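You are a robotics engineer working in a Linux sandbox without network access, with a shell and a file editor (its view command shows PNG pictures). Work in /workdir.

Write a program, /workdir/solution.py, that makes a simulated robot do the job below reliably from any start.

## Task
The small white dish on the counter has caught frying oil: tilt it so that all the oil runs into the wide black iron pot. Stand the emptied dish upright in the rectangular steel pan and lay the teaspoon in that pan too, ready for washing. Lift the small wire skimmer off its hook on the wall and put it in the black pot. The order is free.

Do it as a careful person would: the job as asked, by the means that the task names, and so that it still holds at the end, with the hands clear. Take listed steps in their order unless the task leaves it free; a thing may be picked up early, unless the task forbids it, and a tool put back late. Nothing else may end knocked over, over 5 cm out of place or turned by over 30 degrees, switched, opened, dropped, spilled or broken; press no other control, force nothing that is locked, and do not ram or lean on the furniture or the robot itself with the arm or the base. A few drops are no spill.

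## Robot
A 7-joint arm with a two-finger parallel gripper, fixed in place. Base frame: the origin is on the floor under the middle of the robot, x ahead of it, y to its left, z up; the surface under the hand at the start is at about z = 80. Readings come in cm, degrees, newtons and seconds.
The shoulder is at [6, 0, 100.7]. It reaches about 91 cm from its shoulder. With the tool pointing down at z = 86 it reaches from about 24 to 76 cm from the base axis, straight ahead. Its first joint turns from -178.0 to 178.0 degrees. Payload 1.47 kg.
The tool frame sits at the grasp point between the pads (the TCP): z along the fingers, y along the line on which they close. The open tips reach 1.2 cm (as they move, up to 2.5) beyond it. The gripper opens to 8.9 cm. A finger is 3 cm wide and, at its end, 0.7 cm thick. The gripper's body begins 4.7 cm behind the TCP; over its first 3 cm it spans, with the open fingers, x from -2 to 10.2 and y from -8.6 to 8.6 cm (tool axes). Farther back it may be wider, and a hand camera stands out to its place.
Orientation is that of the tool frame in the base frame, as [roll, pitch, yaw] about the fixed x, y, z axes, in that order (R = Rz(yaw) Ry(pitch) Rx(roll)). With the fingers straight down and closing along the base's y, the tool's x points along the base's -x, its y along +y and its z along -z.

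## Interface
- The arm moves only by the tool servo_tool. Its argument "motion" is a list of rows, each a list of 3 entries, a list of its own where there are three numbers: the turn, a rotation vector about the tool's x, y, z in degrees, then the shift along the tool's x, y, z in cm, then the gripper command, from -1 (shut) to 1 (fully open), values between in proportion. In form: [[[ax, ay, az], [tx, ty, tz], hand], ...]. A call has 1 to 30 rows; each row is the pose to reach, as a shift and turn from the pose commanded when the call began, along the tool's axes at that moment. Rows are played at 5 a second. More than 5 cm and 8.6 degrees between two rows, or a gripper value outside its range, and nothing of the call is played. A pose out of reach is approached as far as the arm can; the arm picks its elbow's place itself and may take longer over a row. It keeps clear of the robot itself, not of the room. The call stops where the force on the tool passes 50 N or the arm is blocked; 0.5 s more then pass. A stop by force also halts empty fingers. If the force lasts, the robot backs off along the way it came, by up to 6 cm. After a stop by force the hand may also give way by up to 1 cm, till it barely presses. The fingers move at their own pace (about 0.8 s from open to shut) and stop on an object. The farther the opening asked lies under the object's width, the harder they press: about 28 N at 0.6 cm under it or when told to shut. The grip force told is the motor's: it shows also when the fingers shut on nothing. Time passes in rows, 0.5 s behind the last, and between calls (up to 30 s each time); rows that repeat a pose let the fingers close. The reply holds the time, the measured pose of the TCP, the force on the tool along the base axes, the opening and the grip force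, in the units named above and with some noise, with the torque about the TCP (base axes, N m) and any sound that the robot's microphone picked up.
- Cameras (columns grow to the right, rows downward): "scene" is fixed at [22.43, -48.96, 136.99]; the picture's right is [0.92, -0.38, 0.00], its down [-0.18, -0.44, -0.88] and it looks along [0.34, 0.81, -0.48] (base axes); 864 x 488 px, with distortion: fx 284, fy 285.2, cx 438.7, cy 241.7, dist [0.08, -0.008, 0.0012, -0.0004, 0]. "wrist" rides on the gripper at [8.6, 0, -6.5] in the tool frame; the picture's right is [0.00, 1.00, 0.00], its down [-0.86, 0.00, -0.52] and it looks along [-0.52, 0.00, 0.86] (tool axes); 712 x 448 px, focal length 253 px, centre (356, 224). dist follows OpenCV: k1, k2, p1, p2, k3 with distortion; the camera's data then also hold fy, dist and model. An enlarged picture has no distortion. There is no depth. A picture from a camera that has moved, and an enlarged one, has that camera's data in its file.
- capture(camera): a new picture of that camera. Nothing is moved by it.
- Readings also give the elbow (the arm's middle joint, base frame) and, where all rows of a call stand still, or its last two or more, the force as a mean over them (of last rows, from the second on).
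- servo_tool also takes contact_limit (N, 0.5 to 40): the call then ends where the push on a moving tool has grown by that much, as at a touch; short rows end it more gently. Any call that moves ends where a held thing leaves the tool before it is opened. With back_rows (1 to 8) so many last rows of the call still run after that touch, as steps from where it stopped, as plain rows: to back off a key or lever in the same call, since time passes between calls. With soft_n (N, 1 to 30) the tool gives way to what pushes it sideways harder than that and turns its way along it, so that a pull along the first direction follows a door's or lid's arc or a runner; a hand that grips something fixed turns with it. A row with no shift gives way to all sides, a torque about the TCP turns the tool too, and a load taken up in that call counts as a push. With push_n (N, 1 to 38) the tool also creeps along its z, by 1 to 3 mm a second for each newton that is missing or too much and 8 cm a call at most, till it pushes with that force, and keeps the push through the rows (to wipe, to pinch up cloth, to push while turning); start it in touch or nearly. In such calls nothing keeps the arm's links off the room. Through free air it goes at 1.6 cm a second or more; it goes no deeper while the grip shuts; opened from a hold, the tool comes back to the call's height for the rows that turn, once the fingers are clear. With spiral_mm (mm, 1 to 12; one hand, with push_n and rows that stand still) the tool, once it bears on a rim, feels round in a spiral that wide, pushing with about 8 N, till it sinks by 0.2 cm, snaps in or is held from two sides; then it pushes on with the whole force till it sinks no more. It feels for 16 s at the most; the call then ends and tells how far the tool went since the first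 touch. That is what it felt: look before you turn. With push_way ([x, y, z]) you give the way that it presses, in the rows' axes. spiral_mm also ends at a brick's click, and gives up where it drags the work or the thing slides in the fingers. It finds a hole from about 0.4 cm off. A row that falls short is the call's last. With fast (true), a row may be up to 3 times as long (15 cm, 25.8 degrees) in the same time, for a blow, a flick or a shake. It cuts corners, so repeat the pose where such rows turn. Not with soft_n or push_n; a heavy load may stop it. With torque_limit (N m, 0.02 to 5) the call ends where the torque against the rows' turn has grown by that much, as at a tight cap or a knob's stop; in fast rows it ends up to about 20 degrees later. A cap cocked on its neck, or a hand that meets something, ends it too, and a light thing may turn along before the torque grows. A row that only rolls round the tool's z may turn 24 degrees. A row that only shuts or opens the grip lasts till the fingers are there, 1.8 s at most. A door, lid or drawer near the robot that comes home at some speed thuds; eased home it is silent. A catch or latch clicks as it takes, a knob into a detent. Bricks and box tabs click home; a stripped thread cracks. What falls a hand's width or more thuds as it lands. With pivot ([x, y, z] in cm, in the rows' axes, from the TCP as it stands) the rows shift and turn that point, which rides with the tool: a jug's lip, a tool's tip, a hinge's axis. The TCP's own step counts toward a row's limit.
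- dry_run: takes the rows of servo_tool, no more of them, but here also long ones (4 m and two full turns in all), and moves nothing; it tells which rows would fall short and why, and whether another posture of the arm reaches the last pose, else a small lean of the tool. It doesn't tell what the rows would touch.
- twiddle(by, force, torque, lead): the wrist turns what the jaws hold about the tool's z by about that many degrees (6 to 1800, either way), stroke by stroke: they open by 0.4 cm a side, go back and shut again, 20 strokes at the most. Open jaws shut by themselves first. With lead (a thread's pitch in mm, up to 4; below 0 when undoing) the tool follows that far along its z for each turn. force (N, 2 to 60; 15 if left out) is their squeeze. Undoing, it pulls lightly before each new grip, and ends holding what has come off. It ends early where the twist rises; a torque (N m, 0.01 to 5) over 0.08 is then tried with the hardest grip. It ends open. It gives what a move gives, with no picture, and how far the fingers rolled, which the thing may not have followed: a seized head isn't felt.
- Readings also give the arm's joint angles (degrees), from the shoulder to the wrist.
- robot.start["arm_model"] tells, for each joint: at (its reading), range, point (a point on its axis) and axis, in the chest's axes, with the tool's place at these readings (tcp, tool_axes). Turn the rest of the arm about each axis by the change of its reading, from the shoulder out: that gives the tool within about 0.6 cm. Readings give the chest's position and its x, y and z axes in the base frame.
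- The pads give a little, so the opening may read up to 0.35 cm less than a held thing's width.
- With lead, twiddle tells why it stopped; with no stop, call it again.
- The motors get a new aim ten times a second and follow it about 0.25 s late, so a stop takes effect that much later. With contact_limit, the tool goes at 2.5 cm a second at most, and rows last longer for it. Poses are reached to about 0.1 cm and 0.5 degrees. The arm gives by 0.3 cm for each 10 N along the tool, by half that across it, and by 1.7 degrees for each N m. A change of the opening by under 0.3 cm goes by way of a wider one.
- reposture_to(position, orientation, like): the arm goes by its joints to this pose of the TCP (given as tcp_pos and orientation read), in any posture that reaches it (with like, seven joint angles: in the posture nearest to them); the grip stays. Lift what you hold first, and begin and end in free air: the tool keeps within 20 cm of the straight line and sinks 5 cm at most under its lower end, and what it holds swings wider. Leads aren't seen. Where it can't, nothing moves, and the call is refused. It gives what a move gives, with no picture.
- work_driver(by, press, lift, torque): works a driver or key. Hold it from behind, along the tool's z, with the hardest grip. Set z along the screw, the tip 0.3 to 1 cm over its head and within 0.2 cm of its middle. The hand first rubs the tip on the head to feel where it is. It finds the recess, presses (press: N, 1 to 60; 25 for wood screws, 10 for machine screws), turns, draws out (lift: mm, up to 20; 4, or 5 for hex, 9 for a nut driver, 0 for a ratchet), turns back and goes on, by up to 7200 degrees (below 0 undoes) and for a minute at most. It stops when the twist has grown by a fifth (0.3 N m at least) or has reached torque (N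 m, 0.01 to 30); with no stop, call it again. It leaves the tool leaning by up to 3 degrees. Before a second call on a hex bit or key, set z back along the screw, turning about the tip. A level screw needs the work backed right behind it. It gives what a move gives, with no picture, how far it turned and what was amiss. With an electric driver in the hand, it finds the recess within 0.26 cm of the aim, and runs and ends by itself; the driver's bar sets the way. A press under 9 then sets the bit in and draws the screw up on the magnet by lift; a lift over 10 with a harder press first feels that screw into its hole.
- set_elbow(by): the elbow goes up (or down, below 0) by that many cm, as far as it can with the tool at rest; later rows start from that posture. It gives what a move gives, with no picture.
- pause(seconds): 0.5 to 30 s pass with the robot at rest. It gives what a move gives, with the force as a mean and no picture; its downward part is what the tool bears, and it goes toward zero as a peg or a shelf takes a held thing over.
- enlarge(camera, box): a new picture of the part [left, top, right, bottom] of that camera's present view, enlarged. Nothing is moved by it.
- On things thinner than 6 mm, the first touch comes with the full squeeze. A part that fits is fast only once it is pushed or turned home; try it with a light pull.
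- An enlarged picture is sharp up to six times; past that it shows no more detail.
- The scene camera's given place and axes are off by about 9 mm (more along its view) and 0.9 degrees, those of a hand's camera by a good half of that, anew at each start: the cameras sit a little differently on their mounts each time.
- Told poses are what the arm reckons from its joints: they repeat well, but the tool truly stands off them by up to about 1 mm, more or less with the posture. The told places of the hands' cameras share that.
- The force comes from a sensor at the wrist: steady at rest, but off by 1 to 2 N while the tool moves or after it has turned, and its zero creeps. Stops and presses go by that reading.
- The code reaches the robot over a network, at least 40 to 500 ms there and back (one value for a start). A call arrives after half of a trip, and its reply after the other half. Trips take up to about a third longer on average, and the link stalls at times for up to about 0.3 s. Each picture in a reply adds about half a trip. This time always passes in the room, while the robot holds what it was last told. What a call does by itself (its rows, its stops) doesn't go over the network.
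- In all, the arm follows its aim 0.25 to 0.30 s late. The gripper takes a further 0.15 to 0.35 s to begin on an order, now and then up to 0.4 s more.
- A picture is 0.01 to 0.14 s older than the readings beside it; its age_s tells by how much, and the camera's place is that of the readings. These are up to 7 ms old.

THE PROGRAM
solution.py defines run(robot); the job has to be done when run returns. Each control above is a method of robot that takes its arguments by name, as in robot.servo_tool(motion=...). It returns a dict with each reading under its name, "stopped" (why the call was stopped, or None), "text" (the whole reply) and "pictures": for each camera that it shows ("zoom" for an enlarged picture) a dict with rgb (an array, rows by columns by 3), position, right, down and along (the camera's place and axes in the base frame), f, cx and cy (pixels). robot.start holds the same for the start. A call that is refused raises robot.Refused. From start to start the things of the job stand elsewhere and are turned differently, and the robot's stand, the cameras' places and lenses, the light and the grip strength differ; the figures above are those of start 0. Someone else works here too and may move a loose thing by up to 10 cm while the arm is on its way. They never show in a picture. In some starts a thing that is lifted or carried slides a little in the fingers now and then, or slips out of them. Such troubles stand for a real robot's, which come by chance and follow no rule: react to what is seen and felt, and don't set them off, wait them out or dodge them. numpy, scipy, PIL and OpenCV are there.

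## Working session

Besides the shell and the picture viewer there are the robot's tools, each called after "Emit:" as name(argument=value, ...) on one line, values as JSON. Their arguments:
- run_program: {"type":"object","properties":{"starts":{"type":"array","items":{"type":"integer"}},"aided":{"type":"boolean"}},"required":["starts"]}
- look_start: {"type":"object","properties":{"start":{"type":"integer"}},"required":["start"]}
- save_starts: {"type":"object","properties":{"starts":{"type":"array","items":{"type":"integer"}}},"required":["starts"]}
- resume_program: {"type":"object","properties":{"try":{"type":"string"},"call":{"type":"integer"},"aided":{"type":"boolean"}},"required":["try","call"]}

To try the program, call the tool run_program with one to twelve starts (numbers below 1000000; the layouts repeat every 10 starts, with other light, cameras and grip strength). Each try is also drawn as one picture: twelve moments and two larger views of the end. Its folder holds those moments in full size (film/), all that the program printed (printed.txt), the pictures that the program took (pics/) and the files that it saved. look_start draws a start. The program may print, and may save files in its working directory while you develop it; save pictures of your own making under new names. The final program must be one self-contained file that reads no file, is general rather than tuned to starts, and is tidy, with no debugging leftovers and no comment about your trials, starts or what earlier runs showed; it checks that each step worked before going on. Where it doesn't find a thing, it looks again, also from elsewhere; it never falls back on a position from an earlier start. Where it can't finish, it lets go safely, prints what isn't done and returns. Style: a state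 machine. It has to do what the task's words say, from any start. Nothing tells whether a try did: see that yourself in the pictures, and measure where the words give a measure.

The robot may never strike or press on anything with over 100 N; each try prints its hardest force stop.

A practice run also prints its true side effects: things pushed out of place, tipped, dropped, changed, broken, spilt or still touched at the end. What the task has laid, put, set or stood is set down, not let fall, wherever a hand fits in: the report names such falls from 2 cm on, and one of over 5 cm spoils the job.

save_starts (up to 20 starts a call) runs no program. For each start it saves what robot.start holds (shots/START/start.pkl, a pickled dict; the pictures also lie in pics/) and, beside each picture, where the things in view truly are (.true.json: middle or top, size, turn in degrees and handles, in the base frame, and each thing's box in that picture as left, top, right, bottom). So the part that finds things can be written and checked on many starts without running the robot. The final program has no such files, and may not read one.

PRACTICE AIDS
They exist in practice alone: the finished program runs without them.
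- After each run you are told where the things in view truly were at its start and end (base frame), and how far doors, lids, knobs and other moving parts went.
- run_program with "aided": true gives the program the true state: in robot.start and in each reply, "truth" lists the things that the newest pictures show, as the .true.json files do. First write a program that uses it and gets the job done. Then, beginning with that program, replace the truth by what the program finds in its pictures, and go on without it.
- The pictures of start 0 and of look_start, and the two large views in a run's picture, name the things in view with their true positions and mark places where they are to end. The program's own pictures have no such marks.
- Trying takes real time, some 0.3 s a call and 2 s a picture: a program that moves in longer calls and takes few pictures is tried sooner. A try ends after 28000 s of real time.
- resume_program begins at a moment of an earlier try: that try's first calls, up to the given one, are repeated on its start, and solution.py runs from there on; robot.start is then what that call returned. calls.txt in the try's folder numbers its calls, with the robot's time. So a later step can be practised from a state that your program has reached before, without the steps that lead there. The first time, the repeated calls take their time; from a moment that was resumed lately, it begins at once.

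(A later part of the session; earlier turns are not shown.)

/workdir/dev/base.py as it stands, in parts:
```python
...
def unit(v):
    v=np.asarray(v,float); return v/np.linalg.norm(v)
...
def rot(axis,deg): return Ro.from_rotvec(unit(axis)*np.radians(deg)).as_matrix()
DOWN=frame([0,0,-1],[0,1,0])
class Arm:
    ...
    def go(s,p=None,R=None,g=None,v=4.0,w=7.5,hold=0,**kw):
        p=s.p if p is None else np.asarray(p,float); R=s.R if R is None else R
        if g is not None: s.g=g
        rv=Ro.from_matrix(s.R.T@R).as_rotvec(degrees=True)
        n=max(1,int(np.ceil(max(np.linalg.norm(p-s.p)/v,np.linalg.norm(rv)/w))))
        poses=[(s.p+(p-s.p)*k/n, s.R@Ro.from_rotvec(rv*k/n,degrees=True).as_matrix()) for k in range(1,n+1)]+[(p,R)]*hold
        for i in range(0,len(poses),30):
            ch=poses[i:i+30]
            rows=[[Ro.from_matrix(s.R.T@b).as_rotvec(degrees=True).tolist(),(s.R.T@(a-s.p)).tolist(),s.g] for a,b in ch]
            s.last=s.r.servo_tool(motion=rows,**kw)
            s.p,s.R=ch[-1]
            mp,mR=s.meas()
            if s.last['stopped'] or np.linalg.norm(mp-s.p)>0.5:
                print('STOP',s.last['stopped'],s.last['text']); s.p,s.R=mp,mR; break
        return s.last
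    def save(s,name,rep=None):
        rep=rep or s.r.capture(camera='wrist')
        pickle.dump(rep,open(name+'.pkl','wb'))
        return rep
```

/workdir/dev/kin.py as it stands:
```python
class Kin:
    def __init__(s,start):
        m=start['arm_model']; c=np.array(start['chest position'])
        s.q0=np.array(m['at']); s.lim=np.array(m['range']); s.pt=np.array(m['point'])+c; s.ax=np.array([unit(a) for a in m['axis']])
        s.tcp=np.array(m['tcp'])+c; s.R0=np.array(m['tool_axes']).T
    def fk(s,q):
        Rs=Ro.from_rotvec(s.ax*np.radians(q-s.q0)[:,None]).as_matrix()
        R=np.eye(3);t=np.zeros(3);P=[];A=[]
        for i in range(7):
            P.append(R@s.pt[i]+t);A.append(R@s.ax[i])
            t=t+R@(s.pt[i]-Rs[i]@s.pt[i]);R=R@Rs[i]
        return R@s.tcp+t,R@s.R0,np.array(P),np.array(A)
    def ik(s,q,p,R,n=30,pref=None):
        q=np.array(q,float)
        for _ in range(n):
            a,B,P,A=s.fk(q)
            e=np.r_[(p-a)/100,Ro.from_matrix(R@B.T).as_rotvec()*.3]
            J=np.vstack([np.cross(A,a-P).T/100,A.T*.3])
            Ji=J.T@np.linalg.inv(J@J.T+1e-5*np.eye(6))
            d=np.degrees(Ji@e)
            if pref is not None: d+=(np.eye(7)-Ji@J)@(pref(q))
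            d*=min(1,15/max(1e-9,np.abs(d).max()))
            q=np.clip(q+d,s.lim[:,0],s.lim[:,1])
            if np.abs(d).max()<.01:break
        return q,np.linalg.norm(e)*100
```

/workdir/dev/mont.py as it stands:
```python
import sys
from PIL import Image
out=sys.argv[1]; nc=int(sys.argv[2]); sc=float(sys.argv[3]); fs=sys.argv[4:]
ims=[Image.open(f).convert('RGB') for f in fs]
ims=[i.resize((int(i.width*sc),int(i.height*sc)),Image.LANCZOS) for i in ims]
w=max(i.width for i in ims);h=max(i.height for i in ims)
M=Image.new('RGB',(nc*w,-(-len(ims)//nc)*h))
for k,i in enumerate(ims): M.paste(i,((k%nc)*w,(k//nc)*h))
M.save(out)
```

View /tmp/m.png

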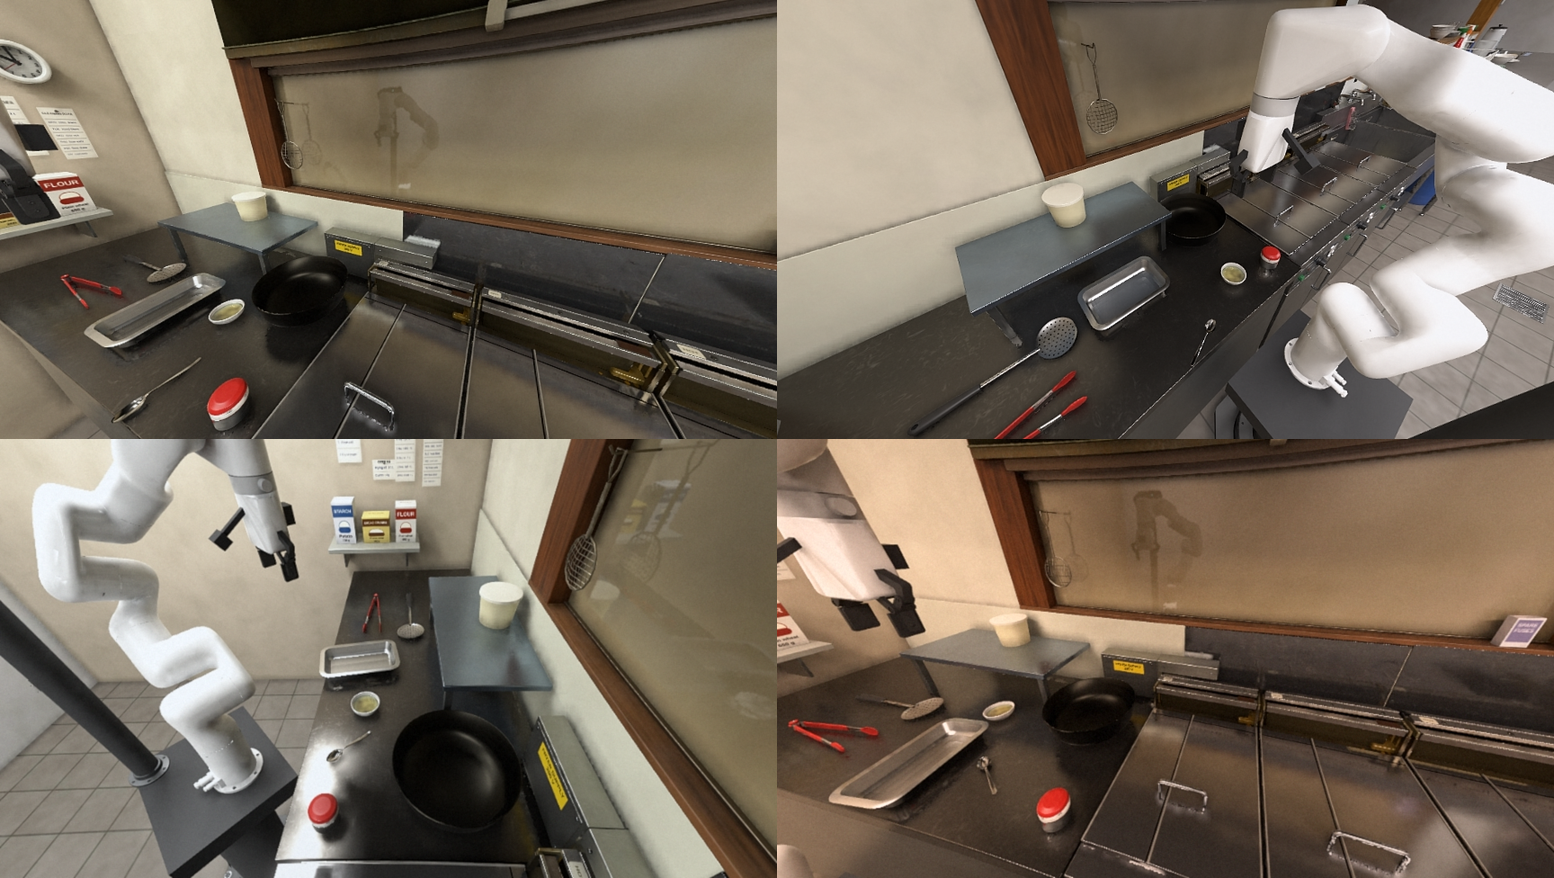

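View /workdir/runs/002_start0/film.png

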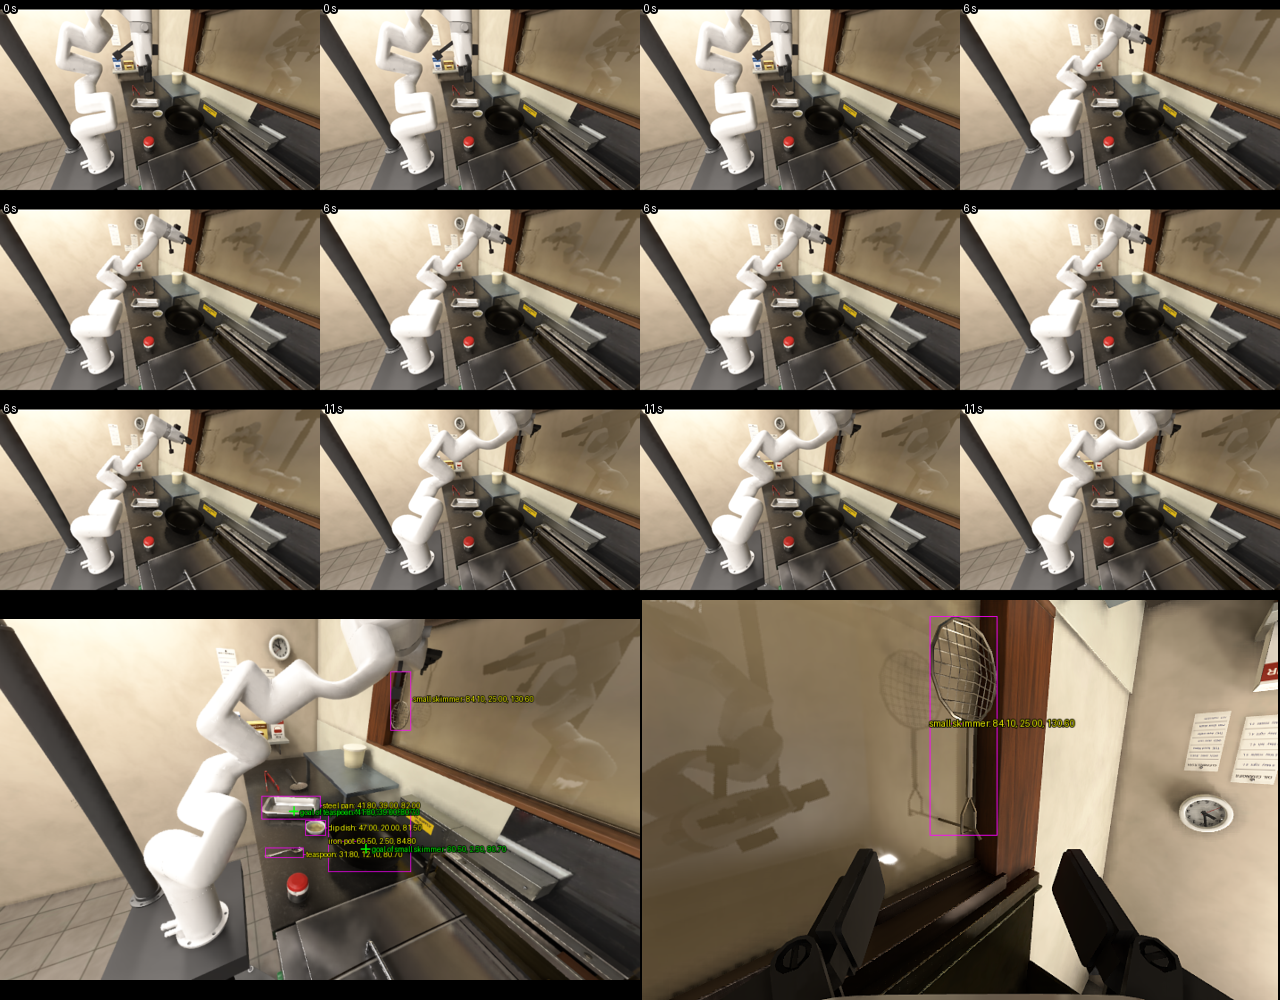

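```bash
cd /workdir; cat dev/base.py dev/kin.py > solution.py; cat >> solution.py <<'EOF'
def run(robot):
    a=Arm(robot); K=Kin(robot.start)
    r=robot.reposture_to(position=[38,5,122],orientation=[180,0,180],like=[10,0,0,95,0,95,10]); print(r['text'])
    a.last=r; a.p=np.array([38.,5,122]); a.R=DOWN
    Z=lambda d:rot([0,0,1],d); Y=lambda d:rot([0,1,0],-d); X=lambda d:rot([1,0,0],d)
    V=[([38,5,122],DOWN),([42,10,115],Z(60)@DOWN),([42,15,115],Z(-60)@DOWN),([45,20,110],Y(-25)@DOWN),([45,35,112],Y(25)@DOWN),([45,-10,112],Z(30)@Y(25)@DOWN),
       ([46,39,100],Y(-15)@DOWN),([40,30,97],Z(65)@DOWN),([47,20,93],DOWN),([38,15,90],Z(30)@Y(20)@DOWN),([33,12,89],Z(-10)@DOWN),([32,12,89],Z(80)@DOWN),([32,6,89],Z(80)@Y(25)@DOWN),([45,2,105],DOWN),([60,2,105],DOWN)]
    for i,(p,R) in enumerate(V):
        r=a.go(p,R); c=robot.capture(camera='wrist'); c['rep']={k:v for k,v in r.items()}
        w=c['pictures']['wrist']
        print(i,np.array(r['tcp_pos'])-p,r['joint angles'],R.T@(w['position']-p),r['contact_force'],r['time_s'])
        a.save(f'v{i:02d}',c)
    for g in (.5,0,-.5,-.8,-1):
        r=a.go(g=g); print(g,r['gripper_width'],r['gripper_force'],r['time_s'])
    a.go([40,0,100]);a.go([40,0,84])
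    for g in (-1,-.5,0,.5,.8,1):
        a.go([40,0,84],g=g); r=a.go([40,0,80.5],contact_limit=3,v=.3); print('touch',g,r['tcp_pos'],r['gripper_width'],r['contact_force'])
        a.go([40,0,84])
EOF
```

```text
(no output)
```

Emit:
run_program(starts=[0], aided=true)

```text
start 0: the program ran to its end; ended at 90 s after 56 calls; force stops 0; side effects: none; picture: runs/003_start0/film.png
truly, at the start (base frame, cm): dip dish middle [47.0, 20.0, 81.5], turned -90.0 degrees; iron pot middle [60.5, 2.5, 84.8], turned 0.0 degrees; steel pan middle [41.8, 39.0, 82.0], turned -25.0 degrees; teaspoon middle [31.8, 12.1, 80.7], turned -10.0 degrees; small skimmer middle [84.1, 25.0, 130.6], turned -90.0 degrees; dial middle [32.0, -6.0, 84.8], turned to 0.0 degrees (shut 0.0, open 355.0); kitchen timer middle [32.0, -6.0, 81.7], turned -90.0 degrees
truly, at the end (base frame, cm): dip dish middle [47.0, 20.0, 81.5], turned -90.0 degrees; iron pot middle [60.5, 2.5, 84.8], turned 0.0 degrees; steel pan middle [41.8, 39.0, 82.0], turned -25.0 degrees; teaspoon middle [31.8, 12.1, 80.7], turned -10.0 degrees; small skimmer middle [84.1, 25.0, 130.6], turned -90.0 degrees; dial middle [32.0, -6.0, 84.8], turned to 0.0 degrees (shut 0.0, open 355.0); kitchen timer middle [32.0, -6.0, 81.7], turned -90.0 degrees; left fryer power button middle [23.2, -19.0, 70.0], slid to -0.0 (shut 0.0, open 0.4); left fryer cover middle [50.5, -31.8, 82.7], turned -90.0 degrees
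truly, parts that move: dial turns from 0 (shut) to 355 (open) degrees: 0 at the start, 0 to 0 on the way, 0 at the end; left fryer power button slides from 0 (shut) to 4 (open) mm: -0 at the start, -0 to -0 on the way, -0 at the end
by as much as was asked; the commanded pose now lies on the row's line, as far along as the tool got
touch 0 [39.99, -0.06, 82.29] 4.39 [0.0, -0.1, 0.6]
STOP stopped in row 9: the force on the tool changed by as much as was asked; the commanded pose now lies on the row's line, as far along as the tool got time_s: 77.7
tcp_pos: [39.99, 0.03, 81.86]
orientation: [179.9, 0.2, 179.8]
contact_force: [-0.5, -0.3, 0.6]
moment: [0.01, -0.02, 0.0]
gripper_width: 6.67
gripper_force: 0.1
joint angles: [-87.1, -89.8, 78.9, 147.1, 80.7, 95.8, 125.5]
elbow: [9.7, 29.49, 101.79]
joints allow a turn about the tool's z of: [50.0, -340.0]
chest position: [-0.02, 0.01, 100.69]
chest axes: [[1.0, 0.0, 0.0], [0.0, 1.0, 0.0], [0.0, 0.0, 1.0]]
stopped in row 9: the force on the tool changed by as much as was asked; the commanded pose now lies on the row's line, as far along as the tool got
touch 0.5 [39.99, 0.03, 81.86] 6.67 [-0.5, -0.3, 0.6]
STOP stopped in row 11: the force on the tool changed by as much as was asked; the commanded pose now lies on the row's line, as far along as the tool got time_s: 83.3
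tcp_pos: [39.99, -0.0, 81.48]
orientation: [179.9, 0.2, 179.9]
contact_force: [0.0, -0.1, 0.4]
moment: [-0.01, -0.01, 0.01]
gripper_width: 7.99
gripper_force: 0.1
joint angles: [-87.0, -89.6, 79.7, 147.3, 81.3, 95.1, 125.4]
elbow: [9.59, 29.48, 101.9]
joints allow a turn about the tool's z of: [50.0, -340.0]
chest position: [-0.02, 0.01, 100.69]
chest axes: [[1.0, 0.0, 0.0], [0.0, 1.0, 0.0], [0.0, 0.0, 1.0]]
stopped in row 11: the force on the tool changed by as much as was asked; the commanded pose now lies on the row's line, as far along as the tool got
touch 0.8 [39.99, -0.0, 81.48] 7.99 [0.0, -0.1, 0.4]
STOP stopped in row 12: the force on the tool changed by as much as was asked; the commanded pose now lies on the row's line, as far along as the tool got time_s: 89.0
tcp_pos: [40.02, -0.02, 81.14]
orientation: [179.9, 0.2, 179.8]
contact_force: [-0.1, -0.5, 0.8]
moment: [0.02, 0.03, -0.02]
gripper_width: 8.88
gripper_force: 0.3
joint angles: [-86.9, -89.1, 80.4, 147.3, 81.6, 94.3, 125.5]
elbow: [9.59, 29.5, 102.0]
joints allow a turn about the tool's z of: [50.0, -340.0]
chest position: [-0.02, 0.01, 100.69]
chest axes: [[1.0, 0.0, 0.0], [0.0, 1.0, 0.0], [0.0, 0.0, 1.0]]
stopped in row 12: the force on the tool changed by as much as was asked; the commanded pose now lies on the row's line, as far along as the tool got
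touch 1 [40.02, -0.02, 81.14] 8.88 [-0.1, -0.5, 0.8]
```

```bash
cd /workdir; grep -v -e '^chest' -e '^moment' -e '^elbow' -e '^joints allow' runs/003_start0/printed.txt | cut -c1-220 | head -70; python3 dev/mont.py /tmp/m.png 4 0.6 $(ls runs/003_start0/pics/*.png | grep -v 000_)
```

```text
time_s: 1.3
tcp_pos: [38.04, 5.06, 121.99]
orientation: [-180.0, -0.2, -179.9]
contact_force: [0.3, -0.2, 0.3]
gripper_width: 8.88
gripper_force: 0.1
joint angles: [-90.5, -51.7, 41.0, 91.3, 38.9, 125.5, 142.8]
0 [ 0.03 -0.01  0.01] [-90.5, -51.6, 40.9, 91.4, 38.9, 125.5, 142.7] [ 8.51  0.07 -6.43] [-0.1, 0.1, -0.4] 2.4
1 [ 0.    0.04 -0.04] [-74.6, -47.0, 51.1, 101.7, 36.7, 108.5, 98.6] [ 8.52 -0.05 -6.39] [1.0, -0.4, 1.1] 5.3
STOP None time_s: 9.5
tcp_pos: [41.97, 14.21, 114.97]
orientation: [-179.9, 0.2, 138.4]
contact_force: [-1.0, 0.6, -0.7]
gripper_width: 8.88
gripper_force: 0.1
joint angles: [-121.2, -85.8, 23.7, 92.4, 74.3, 155.2, 175.1]
out of reach, approached as far as the arm can: row 14 (row 14: the arm would meet the robot's body; short by 0.1 cm and 3.0 degrees)
2 [-0.03 -0.79 -0.03] [-121.2, -85.8, 23.7, 92.4, 74.3, 155.2, 175.1] [ 7.54 -3.05 -6.37] [-1.0, 0.6, -0.7] 9.5
3 [0.06 0.05 0.08] [-121.8, -75.6, 47.0, 66.8, 77.6, 158.9, 154.0] [ 8.47  0.11 -6.51] [0.6, -0.7, 0.1] 12.3
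STOP None time_s: 15.1
tcp_pos: [45.07, 34.37, 111.96]
orientation: [179.7, 23.0, -180.0]
contact_force: [-0.8, 1.0, 0.0]
gripper_width: 8.88
gripper_force: 0.0
joint angles: [-91.2, -94.8, 32.7, 97.3, 91.3, 124.5, 175.4]
out of reach, approached as far as the arm can: row 7 (row 7: joint 7 at its end (1 is at the shoulder); short by 0.7 cm and 2.0 degrees)
4 [ 0.07 -0.63 -0.04] [-91.2, -94.8, 32.7, 97.3, 91.3, 124.5, 175.4] [ 8.33 -0.56 -6.61] [-0.8, 1.0, 0.0] 15.1
5 [ 0.03 -0.06  0.16] [-121.4, -65.3, 44.1, 117.2, 70.6, 118.8, 82.6] [ 8.49  0.02 -6.47] [0.1, 0.2, 0.5] 18.9
STOP None time_s: 22.8
tcp_pos: [45.82, 34.44, 101.17]
orientation: [179.3, -11.3, -177.0]
contact_force: [0.4, -0.1, 0.1]
gripper_width: 8.88
gripper_force: 0.0
joint angles: [-100.4, -84.5, 53.9, 79.6, 90.5, 137.7, 175.3]
out of reach, approached as far as the arm can: row 12 (row 12: joint 7 at its end (1 is at the shoulder); short by 0.8 cm and 1.0 degrees)
6 [-0.18 -4.56  1.17] [-100.4, -84.5, 53.9, 79.6, 90.5, 137.7, 175.3] [ 9.38 -4.97 -6.93] [0.4, -0.1, 0.1] 22.8
7 [ 0.09 -0.04 -0.08] [-82.2, -100.1, 50.4, 112.2, 84.5, 130.4, 102.2] [ 8.53 -0.16 -6.32] [1.1, -0.4, 1.0] 26.0
8 [ 0.05 -0.07 -0.07] [-92.4, -100.2, 57.7, 115.9, 85.2, 123.6, 153.6] [ 8.51  0.04 -6.37] [-0.1, 0.0, 0.0] 29.1
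9 [ 0.07 -0.02 -0.06] [-57.4, -97.5, 64.1, 156.4, 87.4, 97.9, 119.0] [ 8.53 -0.01 -6.28] [0.2, 0.1, 1.0] 31.6
10 [ 0.08 -0.02  0.04] [-62.7, -96.5, 62.5, 149.9, 69.0, 108.8, 155.4] [ 8.54  0.1  -6.29] [0.1, 0.3, 0.3] 34.3
11 [ 0.08 -0.02 -0.05] [-56.9, -89.7, 62.8, 151.9, 65.5, 102.2, 68.5] [ 8.55 -0.18 -6.32] [1.3, -1.0, 1.0] 38.1
12 [ 0.05  0.01 -0.06] [-71.4, -71.2, 54.3, 161.1, 68.4, 101.0, 44.4] [ 8.61 -0.14 -6.28] [0.7, -0.6, 1.7] 40.3
13 [ 0.05 -0.1  -0.04] [-102.2, -74.1, 53.0, 114.8, 57.7, 114.2, 130.7] [ 8.52 -0.01 -6.28] [0.0, 0.0, -0.5] 44.1
14 [ 0.02 -0.02 -0.03] [-124.6, -66.5, 69.2, 82.7, 67.7, 112.0, 144.0] [ 8.58  0.07 -6.3 ] [0.0, 0.2, 0.2] 46.4
0.5 6.67 0.0 48.4
0 4.39 0.0 50.1
-0.5 2.21 0.0 51.8
-0.8 0.79 0.0 53.5
-1 0.0 23.0 55.0
STOP stopped in row 7: the force on the tool changed by as much as was asked; the commanded pose now lies on the row's line, as far along as the tool got time_s: 62.4
tcp_pos: [40.02, -0.04, 82.37]
orientation: [179.9, 0.2, 179.8]
contact_force: [-0.2, -0.1, 0.4]
gripper_width: 0.0
gripper_force: 22.8
joint angles: [-87.9, -91.6, 77.8, 146.8, 80.8, 98.0, 125.1]
stopped in row 7: the force on the tool changed by as much as was asked; the commanded pose now lies on the row's line, as far along as the tool got
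touch -1 [40.02, -0.04, 82.37] 0.0 [-0.2, -0.1, 0.4]
STOP stopped in row 7: the force on the tool changed by as much as was asked; the commanded pose now lies on the row's line, as far along as the tool got time_s: 67.3
tcp_pos: [40.08, 0.04, 82.45]
orientation: [179.9, 0.2, 179.8]
contact_force: [-0.2, -0.4, 0.5]
gripper_width: 2.21
gripper_force: 0.5
joint angles: [-87.7, -90.7, 77.8, 146.7, 80.3, 97.2, 125.3]
stopped in row 7: the force on the tool changed by as much as was asked; the commanded pose now lies on the row's line, as far along as the tool got
touch -0.5 [40.08, 0.04, 82.45] 2.21 [-0.2, -0.4, 0.5]
STOP stopped in row 8: the force on the tool changed by as much as was asked; the commanded pose now lies on the row's line, as far along as the tool got time_s: 72.3
```

View /tmp/m.png

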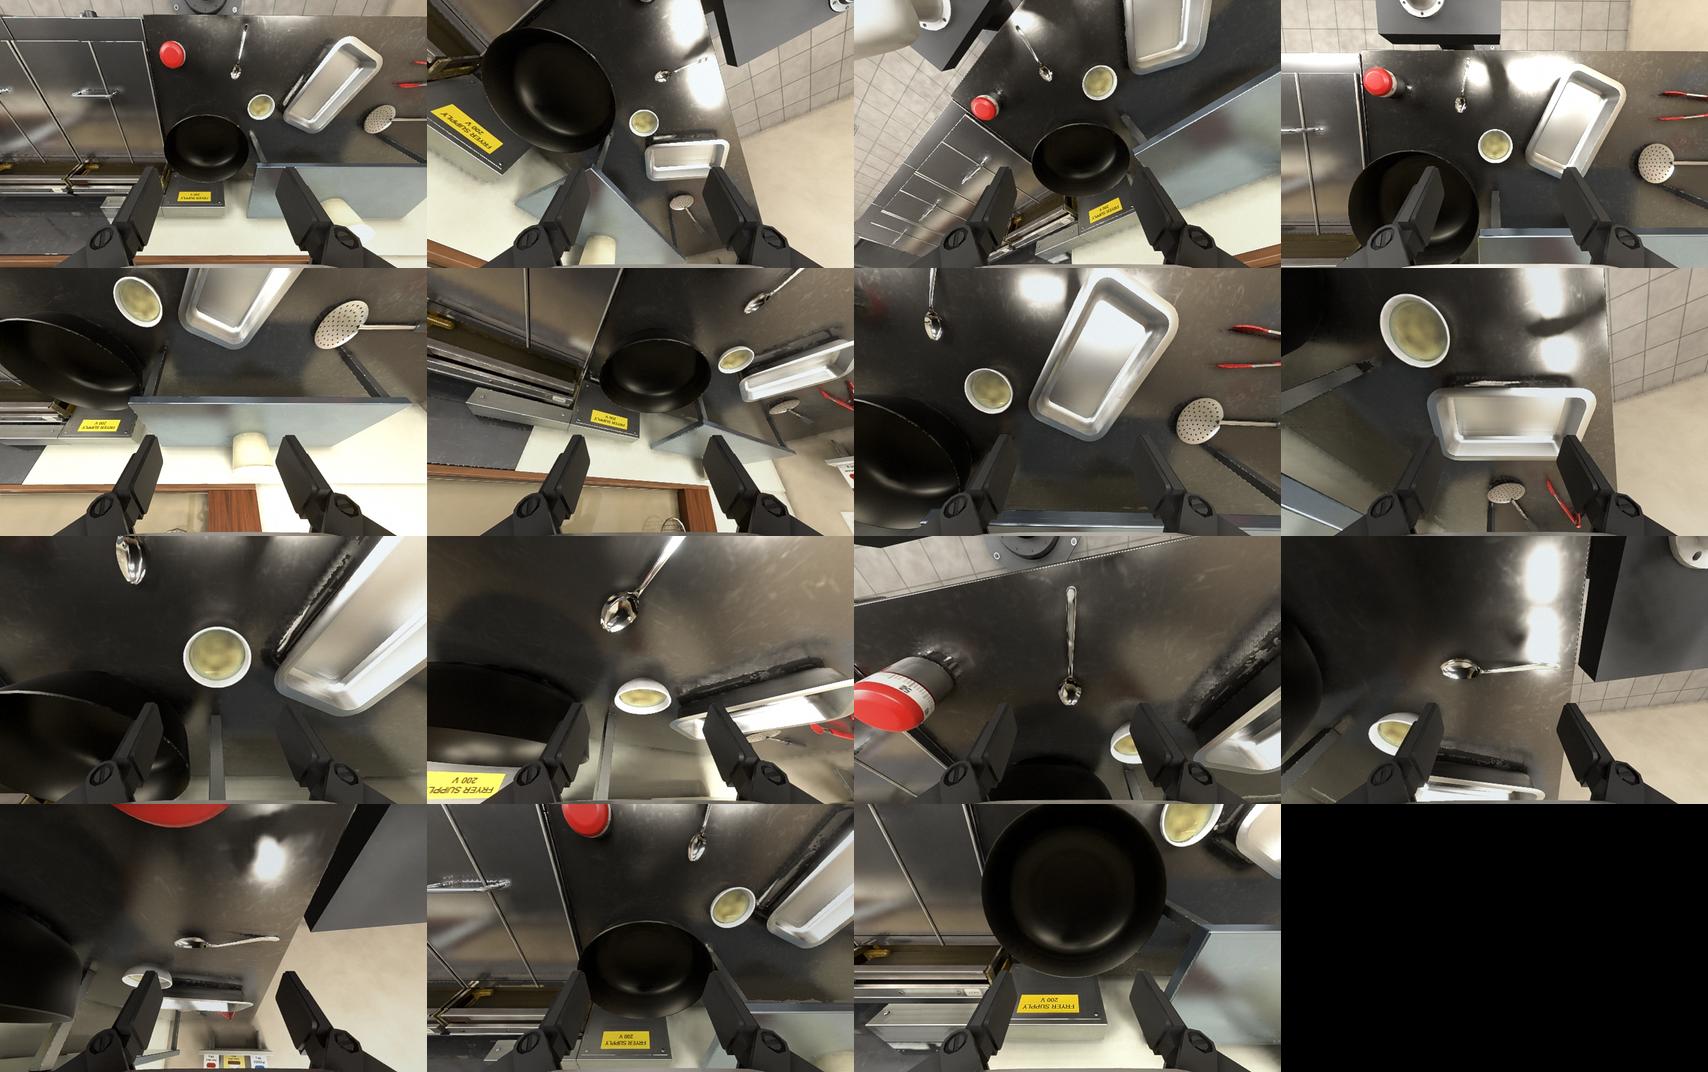

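```bash
cd /workdir; cat > dev/cal.py <<'EOF'
from scipy.optimize import least_squares
class View:
    def __init__(s,pic,fix=np.zeros(6)):
        s.pic=pic; s.rgb=np.asarray(pic['rgb']); s.f=pic['f']; s.c=np.array([pic['cx'],pic['cy']])-.5
        R=Ro.from_matrix(np.column_stack([pic['right'],pic['down'],pic['along']])).as_matrix()
        s.p=np.array(pic['position'])+R@fix[:3]; s.R=R@Ro.from_rotvec(fix[3:6],degrees=True).as_matrix()
    def proj(s,P):
        Q=(np.asarray(P,float)-s.p)@s.R; return Q[...,:2]/np.maximum(Q[...,2:],1e-3)*s.f+s.c
    def ray(s,uv):
        uv=np.asarray(uv,float); d=np.concatenate([(uv-s.c)/s.f,np.ones(uv.shape[:-1]+(1,))],-1)@s.R.T; return d/np.linalg.norm(d,axis=-1,keepdims=True)
    def onplane(s,uv,z,ax=2):
        d=s.ray(uv); return s.p+d*((z-s.p[ax])/d[...,ax:ax+1])
def calibrate(pics,verbose=True):
    sift=cv2.SIFT_create(1500,contrastThreshold=.02); F=[]
    for p in pics:
        g=cv2.cvtColor(np.asarray(p['rgb']),cv2.COLOR_RGB2GRAY); m=np.full(g.shape,255,np.uint8)
        cv2.fillPoly(m,[np.array([[220,265],[285,265],[285,330],[230,448],[40,448]]),np.array([[492,265],[427,265],[427,330],[482,448],[672,448]])],0); m[435:]=0
        k,d=sift.detectAndCompute(g,m); F.append((np.array([x.pt for x in k])-.25,d))
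    M=[]
    def res(fix,M):
        V=[View(p,fix) for p in pics]; out=[]
        for i,j,a,b in M:
            u,v=V[i].ray(a),V[j].ray(b); t=unit(V[j].p-V[i].p)
            out.append(np.cross(u,v)@t/np.sqrt((np.cross(t,u)**2).sum(1)+(np.cross(t,v)**2).sum(1))*253)
        return np.concatenate(out)
    for i in range(len(pics)):
        for j in range(i):
            if np.linalg.norm(pics[i]['position']-pics[j]['position'])<3: continue
            m=[x for x,y in cv2.BFMatcher().knnMatch(F[i][1],F[j][1],k=2) if x.distance<.8*y.distance]
            if not m: continue
            a=F[i][0][[x.queryIdx for x in m]];b=F[j][0][[x.trainIdx for x in m]]
            ok=np.abs(res(np.zeros(6),[(i,j,a,b)]))<15
            M.append((i,j,a[ok],b[ok]))
    fix=np.zeros(6)
    for sc in (3,1,.3):
        r=least_squares(lambda x:np.r_[res(x,M),x*.3],fix,loss='cauchy',f_scale=sc); fix=r.x
    e=res(fix,M)
    if verbose: print(fix,len(e),(abs(e)<.5).sum(),np.median(abs(e)),np.sqrt(np.diag(np.linalg.inv(r.jac.T@r.jac)))*.3)
    return fix
def tri(obs):
    A=np.zeros((3,3));b=np.zeros(3)
    for v,uv in obs:
        d=v.ray(uv);M=np.eye(3)-np.outer(d,d);A+=M;b+=M@v.p
    P=np.linalg.solve(A,b); return P,[round(float(np.linalg.norm(v.proj(P)-uv)),1) for v,uv in obs]
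def ortho(v,o,ex,ey,nx,ny,res):
    X,Y=np.meshgrid(np.arange(nx)*res,np.arange(ny)*res)
    uv=v.proj(np.asarray(o,float)+X[...,None]*np.asarray(ex,float)+Y[...,None]*np.asarray(ey,float)).astype(np.float32)
    return cv2.remap(v.rgb,uv[...,0],uv[...,1],cv2.INTER_CUBIC)
def grid(im,step,col=(0,255,255)):
    im=im.copy(); o=im.copy()
    for k,x in enumerate(np.arange(0,im.shape[1],step)): cv2.line(o,(int(round(x)),0),(int(round(x)),im.shape[0]),col if k%5 else (255,0,0))
    for k,y in enumerate(np.arange(0,im.shape[0],step)): cv2.line(o,(0,int(round(y))),(im.shape[1],int(round(y))),col if k%5 else (255,0,0))
    return cv2.addWeighted(im,.72,o,.28,0)
def show(ims,nc=2,fn='/tmp/m.png'):
    ims=[np.dstack([i]*3) if i.ndim==2 else i for i in ims]
    h=max(i.shape[0] for i in ims);w=max(i.shape[1] for i in ims)
    M=np.zeros((-(-len(ims)//nc)*h,nc*w,3),np.uint8)
    for k,i in enumerate(ims): M[k//nc*h:k//nc*h+i.shape[0],k%nc*w:k%nc*w+i.shape[1]]=i
    cv2.imwrite(fn,M[...,::-1])
EOF
cat dev/base.py dev/kin.py dev/cal.py > dev/lib.py
cat > /tmp/t.py <<'EOF'
import sys; sys.path.insert(0,'/workdir/dev')
from lib import *
P=[pickle.load(open(f'runs/003_start0/v{i:02d}.pkl','rb'))['pictures']['wrist'] for i in range(15)]
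fix=calibrate(P); calibrate(P[:4]); calibrate(P[4:9]); calibrate([P[i] for i in (0,1,5,13,14)])
np.save('dev/fix0.npy',fix)
V=[View(p,fix) for p in P]
c,s=np.cos(np.radians(-25)),np.sin(np.radians(-25)); ex=np.array([c,s,0]);ey=np.array([s,-c,0])
ims=[grid(ortho(V[6],np.array([41.8,39,z])-15*ex-10*ey,ex,ey,750,500,.04),25) for z in (84,80.2)]
c,s=np.cos(np.radians(-10)),np.sin(np.radians(-10)); ex=np.array([c,s,0]);ey=np.array([s,-c,0])
ims+=[np.vstack([grid(ortho(V[10],np.array([31.8,12.1,80.8])-7.5*ex-2.5*ey,ex,ey,750,250,.02),25),grid(ortho(V[12],np.array([31.8,12.1,82.5])-7.5*ex,ex,[0,0,-1],750,250,.02),25)])]
ims+=[grid(ortho(V[8],np.array([42,25,83]),[1,0,0],[0,-1,0],500,500,.02),25)]
show(ims)
EOF
python3 /tmp/t.py
```

```text
[-0.48 -0.12 -0.46 -0.16  0.26 -0.25] 1432 510 1.25159892313877 [0.02 0.02 0.02 0.02 0.02 0.02]
[-0.65 -0.03 -0.19  0.08  0.44 -0.12] 219 94 0.8718048978004141 [0.02 0.05 0.08 0.05 0.05 0.1 ]
[-0.46  0.34 -0.53  0.27 -0.07 -0.3 ] 194 56 1.9579044562351864 [0.02 0.04 0.03 0.07 0.06 0.05]
[-0.51 -0.1  -0.6  -0.18  0.33 -0.32] 308 159 0.4078757949328248 [0.03 0.06 0.07 0.05 0.04 0.07]
```

View /tmp/m.png

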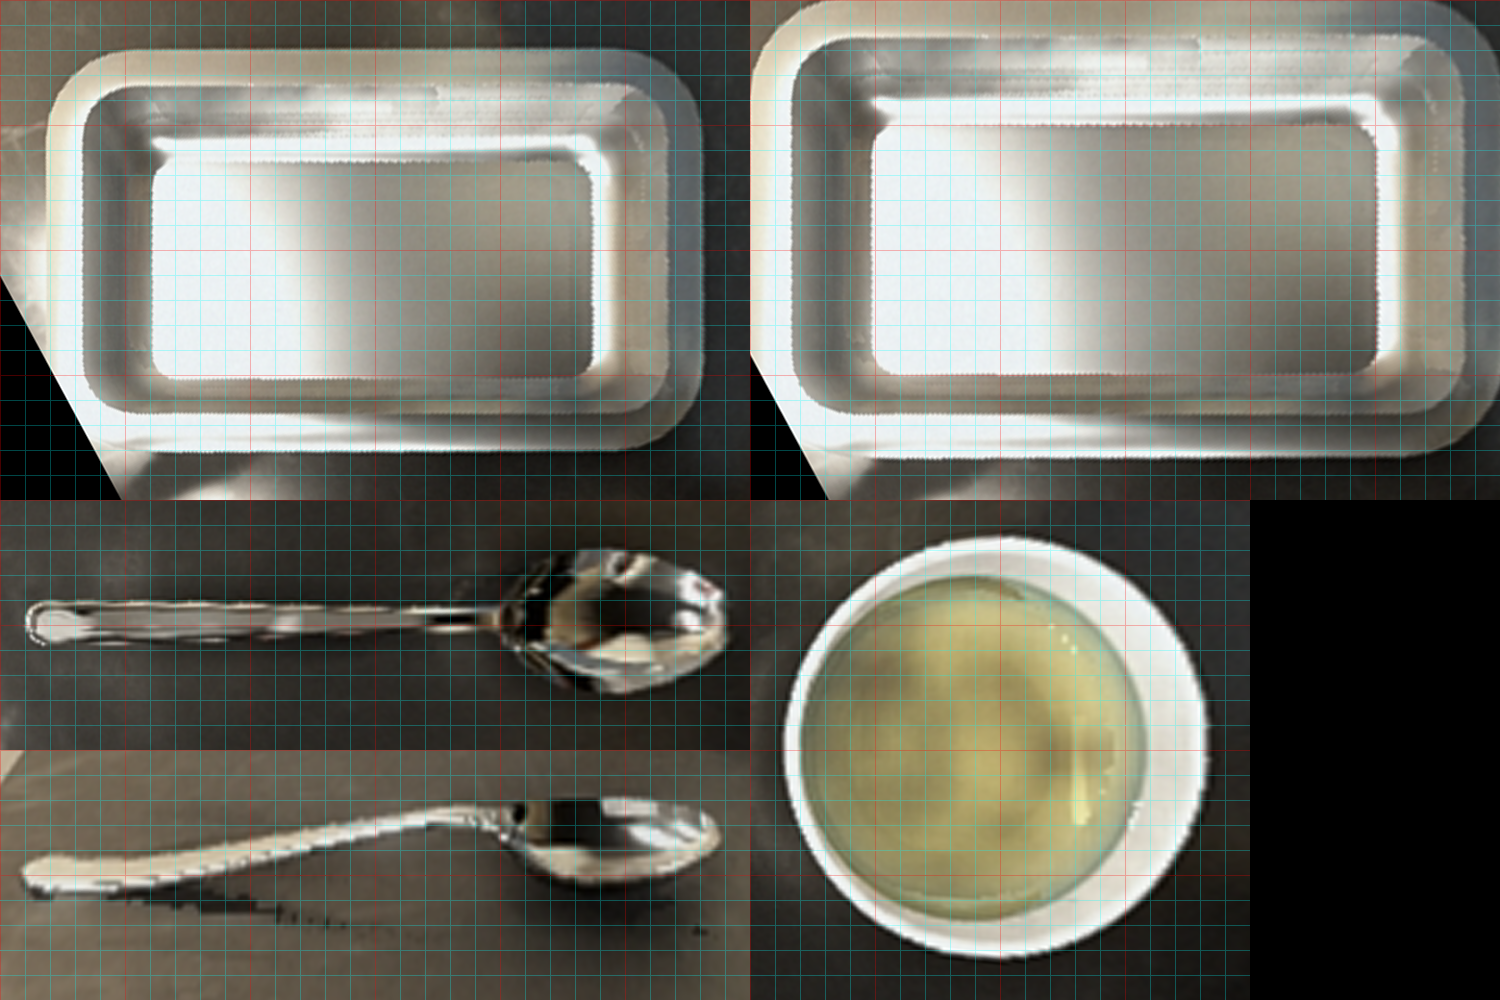

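```bash
cd /workdir; cat > /tmp/t.py <<'EOF'
import sys; sys.path.insert(0,'/workdir/dev')
from lib import *
P=[pickle.load(open(f'runs/003_start0/v{i:02d}.pkl','rb'))['pictures']['wrist'] for i in range(15)]
fix=np.load('dev/fix0.npy')
V=[View(p,fix) for p in P]
print('shelf corner',tri([(V[0],(428,273)),(V[14],(593,202)),(V[1],(283,280)),(V[4],(217,217))]))
L=lambda n,c='wrist':View(pickle.load(open(f'runs/002_start0/{n}.pkl','rb'))['pictures'][c],fix)
a,b,c,bz,cz=L('a'),L('b'),L('c'),L('bz','zoom'),L('cz','zoom')
k=2592/2576
def px(x,y,i,j): return (x*k-864*i,y*k-486*j)
print('hook tip',tri([(bz,px(1218,792,1,1)),(cz,px(394,1176,0,2))]))
print('hook root',tri([(bz,px(1216,713,1,1)),(cz,px(310,1136,0,2))]))
print('rod top',tri([(bz,px(1218,692,1,1)),(cz,px(373,1094,0,2))]))
print('rod bottom',tri([(b,px(357,656,0,1)),(c,px(2082,618,2,1))]))
print('loop corner',tri([(bz,px(1195,765,1,1)),(cz,px(355,1165,0,2))]))
print('ring bottom',tri([(b,px(362,535,0,1)),(c,px(2066,502,2,1))]))
ims=[grid(ortho(b,[83.7,33,146],[0,-1,0],[0,0,-1],400,750,.04),25),grid(ortho(c,[78,25,146],[1,0,0],[0,0,-1],400,750,.04),25),
 grid(ortho(V[0],[15,90,96],[1,0,0],[0,-1,0],400,750,.2),25),grid(ortho(V[0],[15,90,80],[1,0,0],[0,-1,0],400,750,.2),25)]
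show(ims,4)
EOF
python3 /tmp/t.py
```

```text
shelf corner (array([58.49, 17.64, 96.45]), [2.9, 3.2, 4.2, 0.4])
hook tip (array([ 82.2 ,  25.08, 142.76]), [0.9, 0.8])
hook root (array([ 90.16,  25.09, 141.84]), [1.8, 1.7])
rod top (array([ 84.05,  25.08, 137.91]), [1.7, 1.5])
rod bottom (array([ 84.19,  25.03, 128.96]), [0.9, 0.8])
loop corner (array([ 84.23,  23.8 , 142.31]), [0.1, 0.1])
ring bottom (array([ 87.03,  25.4 , 117.48]), [2.0, 1.9])
```

View /tmp/m.png

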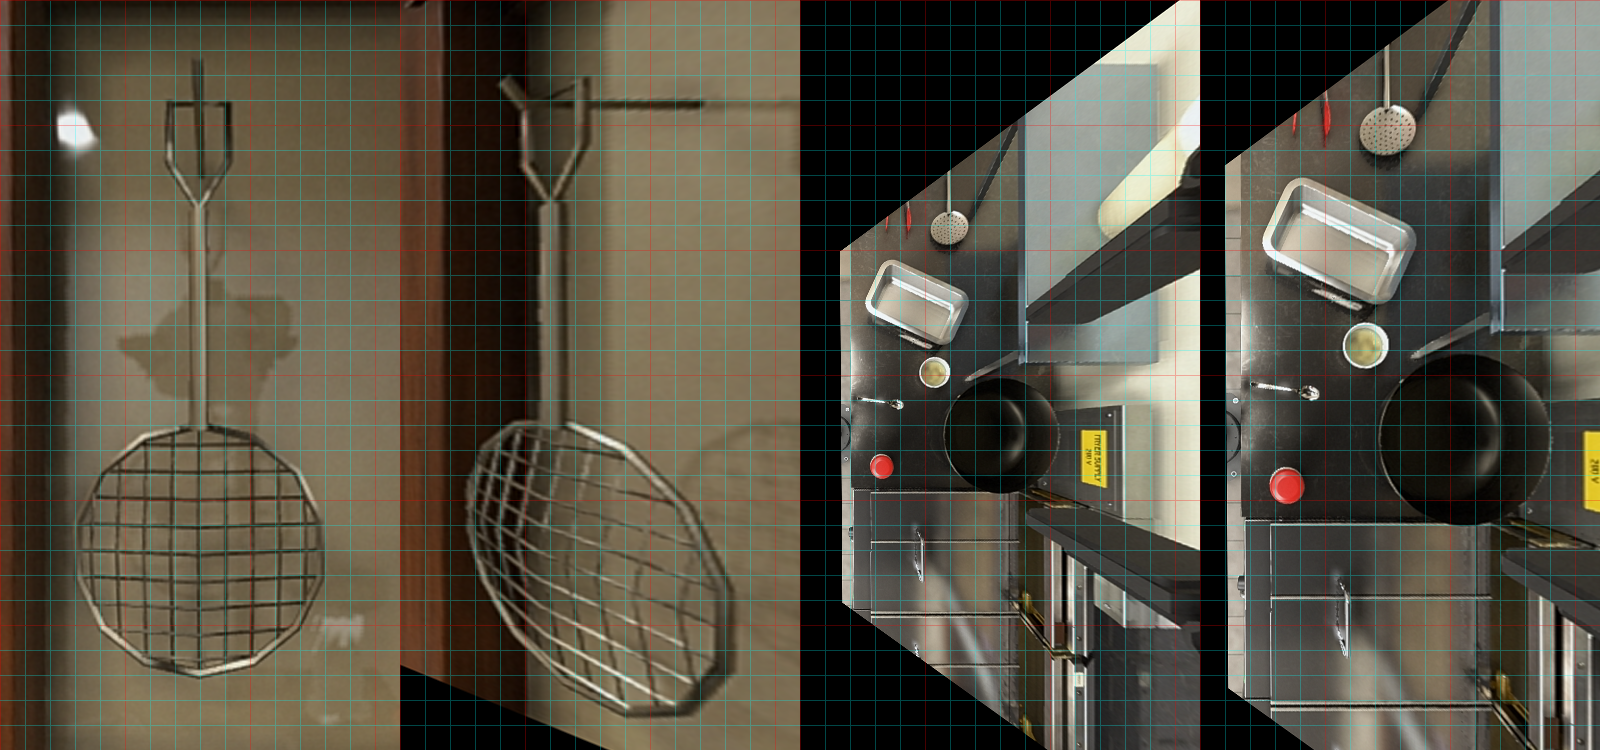

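```bash
cd /workdir; sed -i "s/print('STOP',s.last\['stopped'\],s.last\['text'\])/print('STOP',s.last['text'].split('\\\\n')[-1][:150],mp)/" dev/base.py; cat dev/base.py dev/kin.py dev/cal.py > dev/lib.py; cat dev/base.py dev/kin.py > solution.py; cat >> solution.py <<'EOF'
def run(robot):
    a=Arm(robot); K=Kin(robot.start)
    Z=lambda d:rot([0,0,1],d); Y=lambda d:rot([0,1,0],-d); X=lambda d:rot([1,0,0],d)
    OUT=Z(180)@DOWN
    r=robot.reposture_to(position=[38,0,122],orientation=[180,0,0],like=[0,-10,0,95,0,95,0]); print(r['text'])
    a.last=r; a.p=np.array([38.,0,122]); a.R=OUT
    for i,psi in enumerate((-23,67,-113)):
        r=a.go([38,-12,122],Z(psi)@OUT); print(r['joint angles'])
        c=robot.enlarge(camera='scene',box=[340,50,540,235]); c['pose']=(a.p,a.R); a.save(f'h{i}',c)
    a.go(g=-1); c=robot.enlarge(camera='scene',box=[340,50,540,235]); c['pose']=(a.p,a.R); a.save(f'h3',c)
    a.go([42,20,122],Z(30)@OUT,g=1); a.save('o0')
    r=a.go([55,45,128],Z(30)@Y(100)@OUT); print(r['joint angles'])
    for i,g in enumerate((1,0,-1)):
        a.go(g=g); c=robot.capture(camera='wrist'); c['pose']=(a.p,a.R); a.save(f'f{i}',c)
    r=a.go([65,25,132],Y(90)@OUT,g=0); print(r['joint angles']); a.save('s0')
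    r=a.go([78,25,132]); a.save('s1')
    r=a.go([83.3,25,132],v=2); print(r['joint angles']); a.save('s2')
    r=a.go(g=-1); print(r['gripper_width'],r['gripper_force'],r['contact_force']); a.save('s3')
    r=a.go([83.3,25,133.8],v=1); print(r['gripper_width'],r['contact_force']); a.save('s4')
    r=a.go([77,25,133.8],v=1); print(r['gripper_width'],r['contact_force']); a.save('s5')
    r=a.go([60,10,125],Y(60)@OUT); r=a.go([61.5,2.5,100],Y(10)@OUT);print(r['gripper_width'],r['contact_force'],r['joint angles']); a.save('s6')
    r=a.go([61.5,2.5,90]);r=a.go([61.5,2.5,83],contact_limit=2,v=.4); print(r['tcp_pos'],r['contact_force'],r['moment']); c=a.save('s7'); print([t for t in c['truth'] if 'skim' in t['name']])
    r=a.go(g=-.4); a.go([61.5,2.5,100]);a.go([52,2.5,108],OUT,g=1); c=a.save('s8'); print([t for t in c['truth'] if 'skim' in t['name']])
EOF
```

```text
(no output)
```

Emit:
run_program(starts=[0], aided=true)

```text
start 0: the program ran to its end; ended at 65 s after 40 calls; force stops 0; side effects: none; picture: runs/004_start0/film.png
truly, at the start (base frame, cm): dip dish middle [47.0, 20.0, 81.5], turned -90.0 degrees; iron pot middle [60.5, 2.5, 84.8], turned 0.0 degrees; steel pan middle [41.8, 39.0, 82.0], turned -25.0 degrees; teaspoon middle [31.8, 12.1, 80.7], turned -10.0 degrees; small skimmer middle [84.1, 25.0, 130.6], turned -90.0 degrees; dial middle [32.0, -6.0, 84.8], turned to 0.0 degrees (shut 0.0, open 355.0); kitchen timer middle [32.0, -6.0, 81.7], turned -90.0 degrees
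truly, at the end (base frame, cm): dip dish middle [47.0, 20.0, 81.5], turned -90.0 degrees; iron pot middle [60.5, 2.5, 84.8], turned 0.0 degrees; steel pan middle [41.8, 39.0, 82.0], turned -25.0 degrees; teaspoon middle [31.8, 12.1, 80.7], turned -10.0 degrees; small skimmer middle [60.9, 2.4, 84.5], turned -90.0 degrees; dial middle [32.0, -6.0, 84.8], turned to 0.0 degrees (shut 0.0, open 355.0); kitchen timer middle [32.0, -6.0, 81.7], turned -90.0 degrees; left fryer cover middle [50.5, -31.8, 82.7], turned -90.0 degrees
truly, parts that move: dial turns from 0 (shut) to 355 (open) degrees: 0 at the start, 0 to 0 on the way, 0 at the end
time_s: 3.4
tcp_pos: [37.99, 0.05, 122.0]
orientation: [-179.8, 0.0, 0.2]
contact_force: [1.9, -1.3, 1.4]
moment: [0.21, 0.28, -0.02]
gripper_width: 8.88
gripper_force: 0.1
joint angles: [-0.8, -22.5, 0.4, 96.5, 0.4, 106.1, -0.4]
elbow: [-0.39, 0.1, 129.81]
chest position: [-0.02, 0.01, 100.69]
chest axes: [[1.0, 0.0, 0.0], [0.0, 1.0, 0.0], [0.0, 0.0, 1.0]]
[-9.1, -18.7, -8.4, 93.0, -2.5, 105.7, 5.2]
[6.0, -20.0, -18.9, 93.1, -6.4, 105.9, -80.7]
[-23.9, -18.9, 2.5, 93.6, 0.7, 105.1, 92.0]
[-68.1, -40.5, 90.9, 112.8, 2.2, -35.4, 39.3]
[-72.2, -40.3, 76.9, 109.9, 4.4, -8.9, 34.7]
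[-131.2, -47.5, 120.5, 58.2, 3.7, 2.9, 35.7]
0.77 28.0 [2.0, 2.2, -2.4]
0.77 [2.1, 2.1, -2.7]
0.77 [2.2, 2.2, -3.0]
0.77 [1.9, -0.7, 0.1] [-29.4, 9.4, 34.4, 104.6, -7.2, 57.7, 7.5]
STOP stopped in row 10: the force on the tool changed by as much as was asked; the commanded pose now lies on the row's line, as far along as the tool got [61.58  2.49 87.01]
[61.58, 2.49, 87.01] [0.0, 0.1, -0.6] [-0.01, -0.03, -0.01]
[{'name': 'small skimmer', 'centre': [60.3, 2.4, 86.0], 'size': [10.9, 1.6, 24.0], 'yaw': -90.0, 'tilt': 80, 'foot_top_z': [83.0, 89.0]}]
[{'name': 'small skimmer', 'centre': [60.9, 2.4, 84.5], 'size': [10.9, 1.6, 24.0], 'yaw': -90.0, 'tilt': 85, 'foot_top_z': [82.3, 86.6]}]
```

```bash
cd /workdir; cat > /tmp/t.py <<'EOF'
import sys; sys.path.insert(0,'/workdir/dev')
from lib import *
L=lambda n:pickle.load(open(f'runs/004_start0/{n}.pkl','rb'))
ims=[]
for i in (0,1,3):
    d=L(f'h{i}');p,R=d['pose'];v=View(d['pictures']['zoom']);e=R[:,0 if i==0 else 1]
    ims.append(grid(ortho(v,p-15*e-30*R[:,2],e,R[:,2],540,630,1/18),18))
show(ims,3)
show([cv2.resize(L(n)['pictures']['wrist']['rgb'],None,fx=.6,fy=.6,interpolation=cv2.INTER_AREA) for n in 'o0 f0 f2 s0 s1 s2 s3 s4 s5 s6 s7 s8'.split()],4,'/tmp/m2.png')
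EOF
python3 /tmp/t.py
```

```text
(no output)
```

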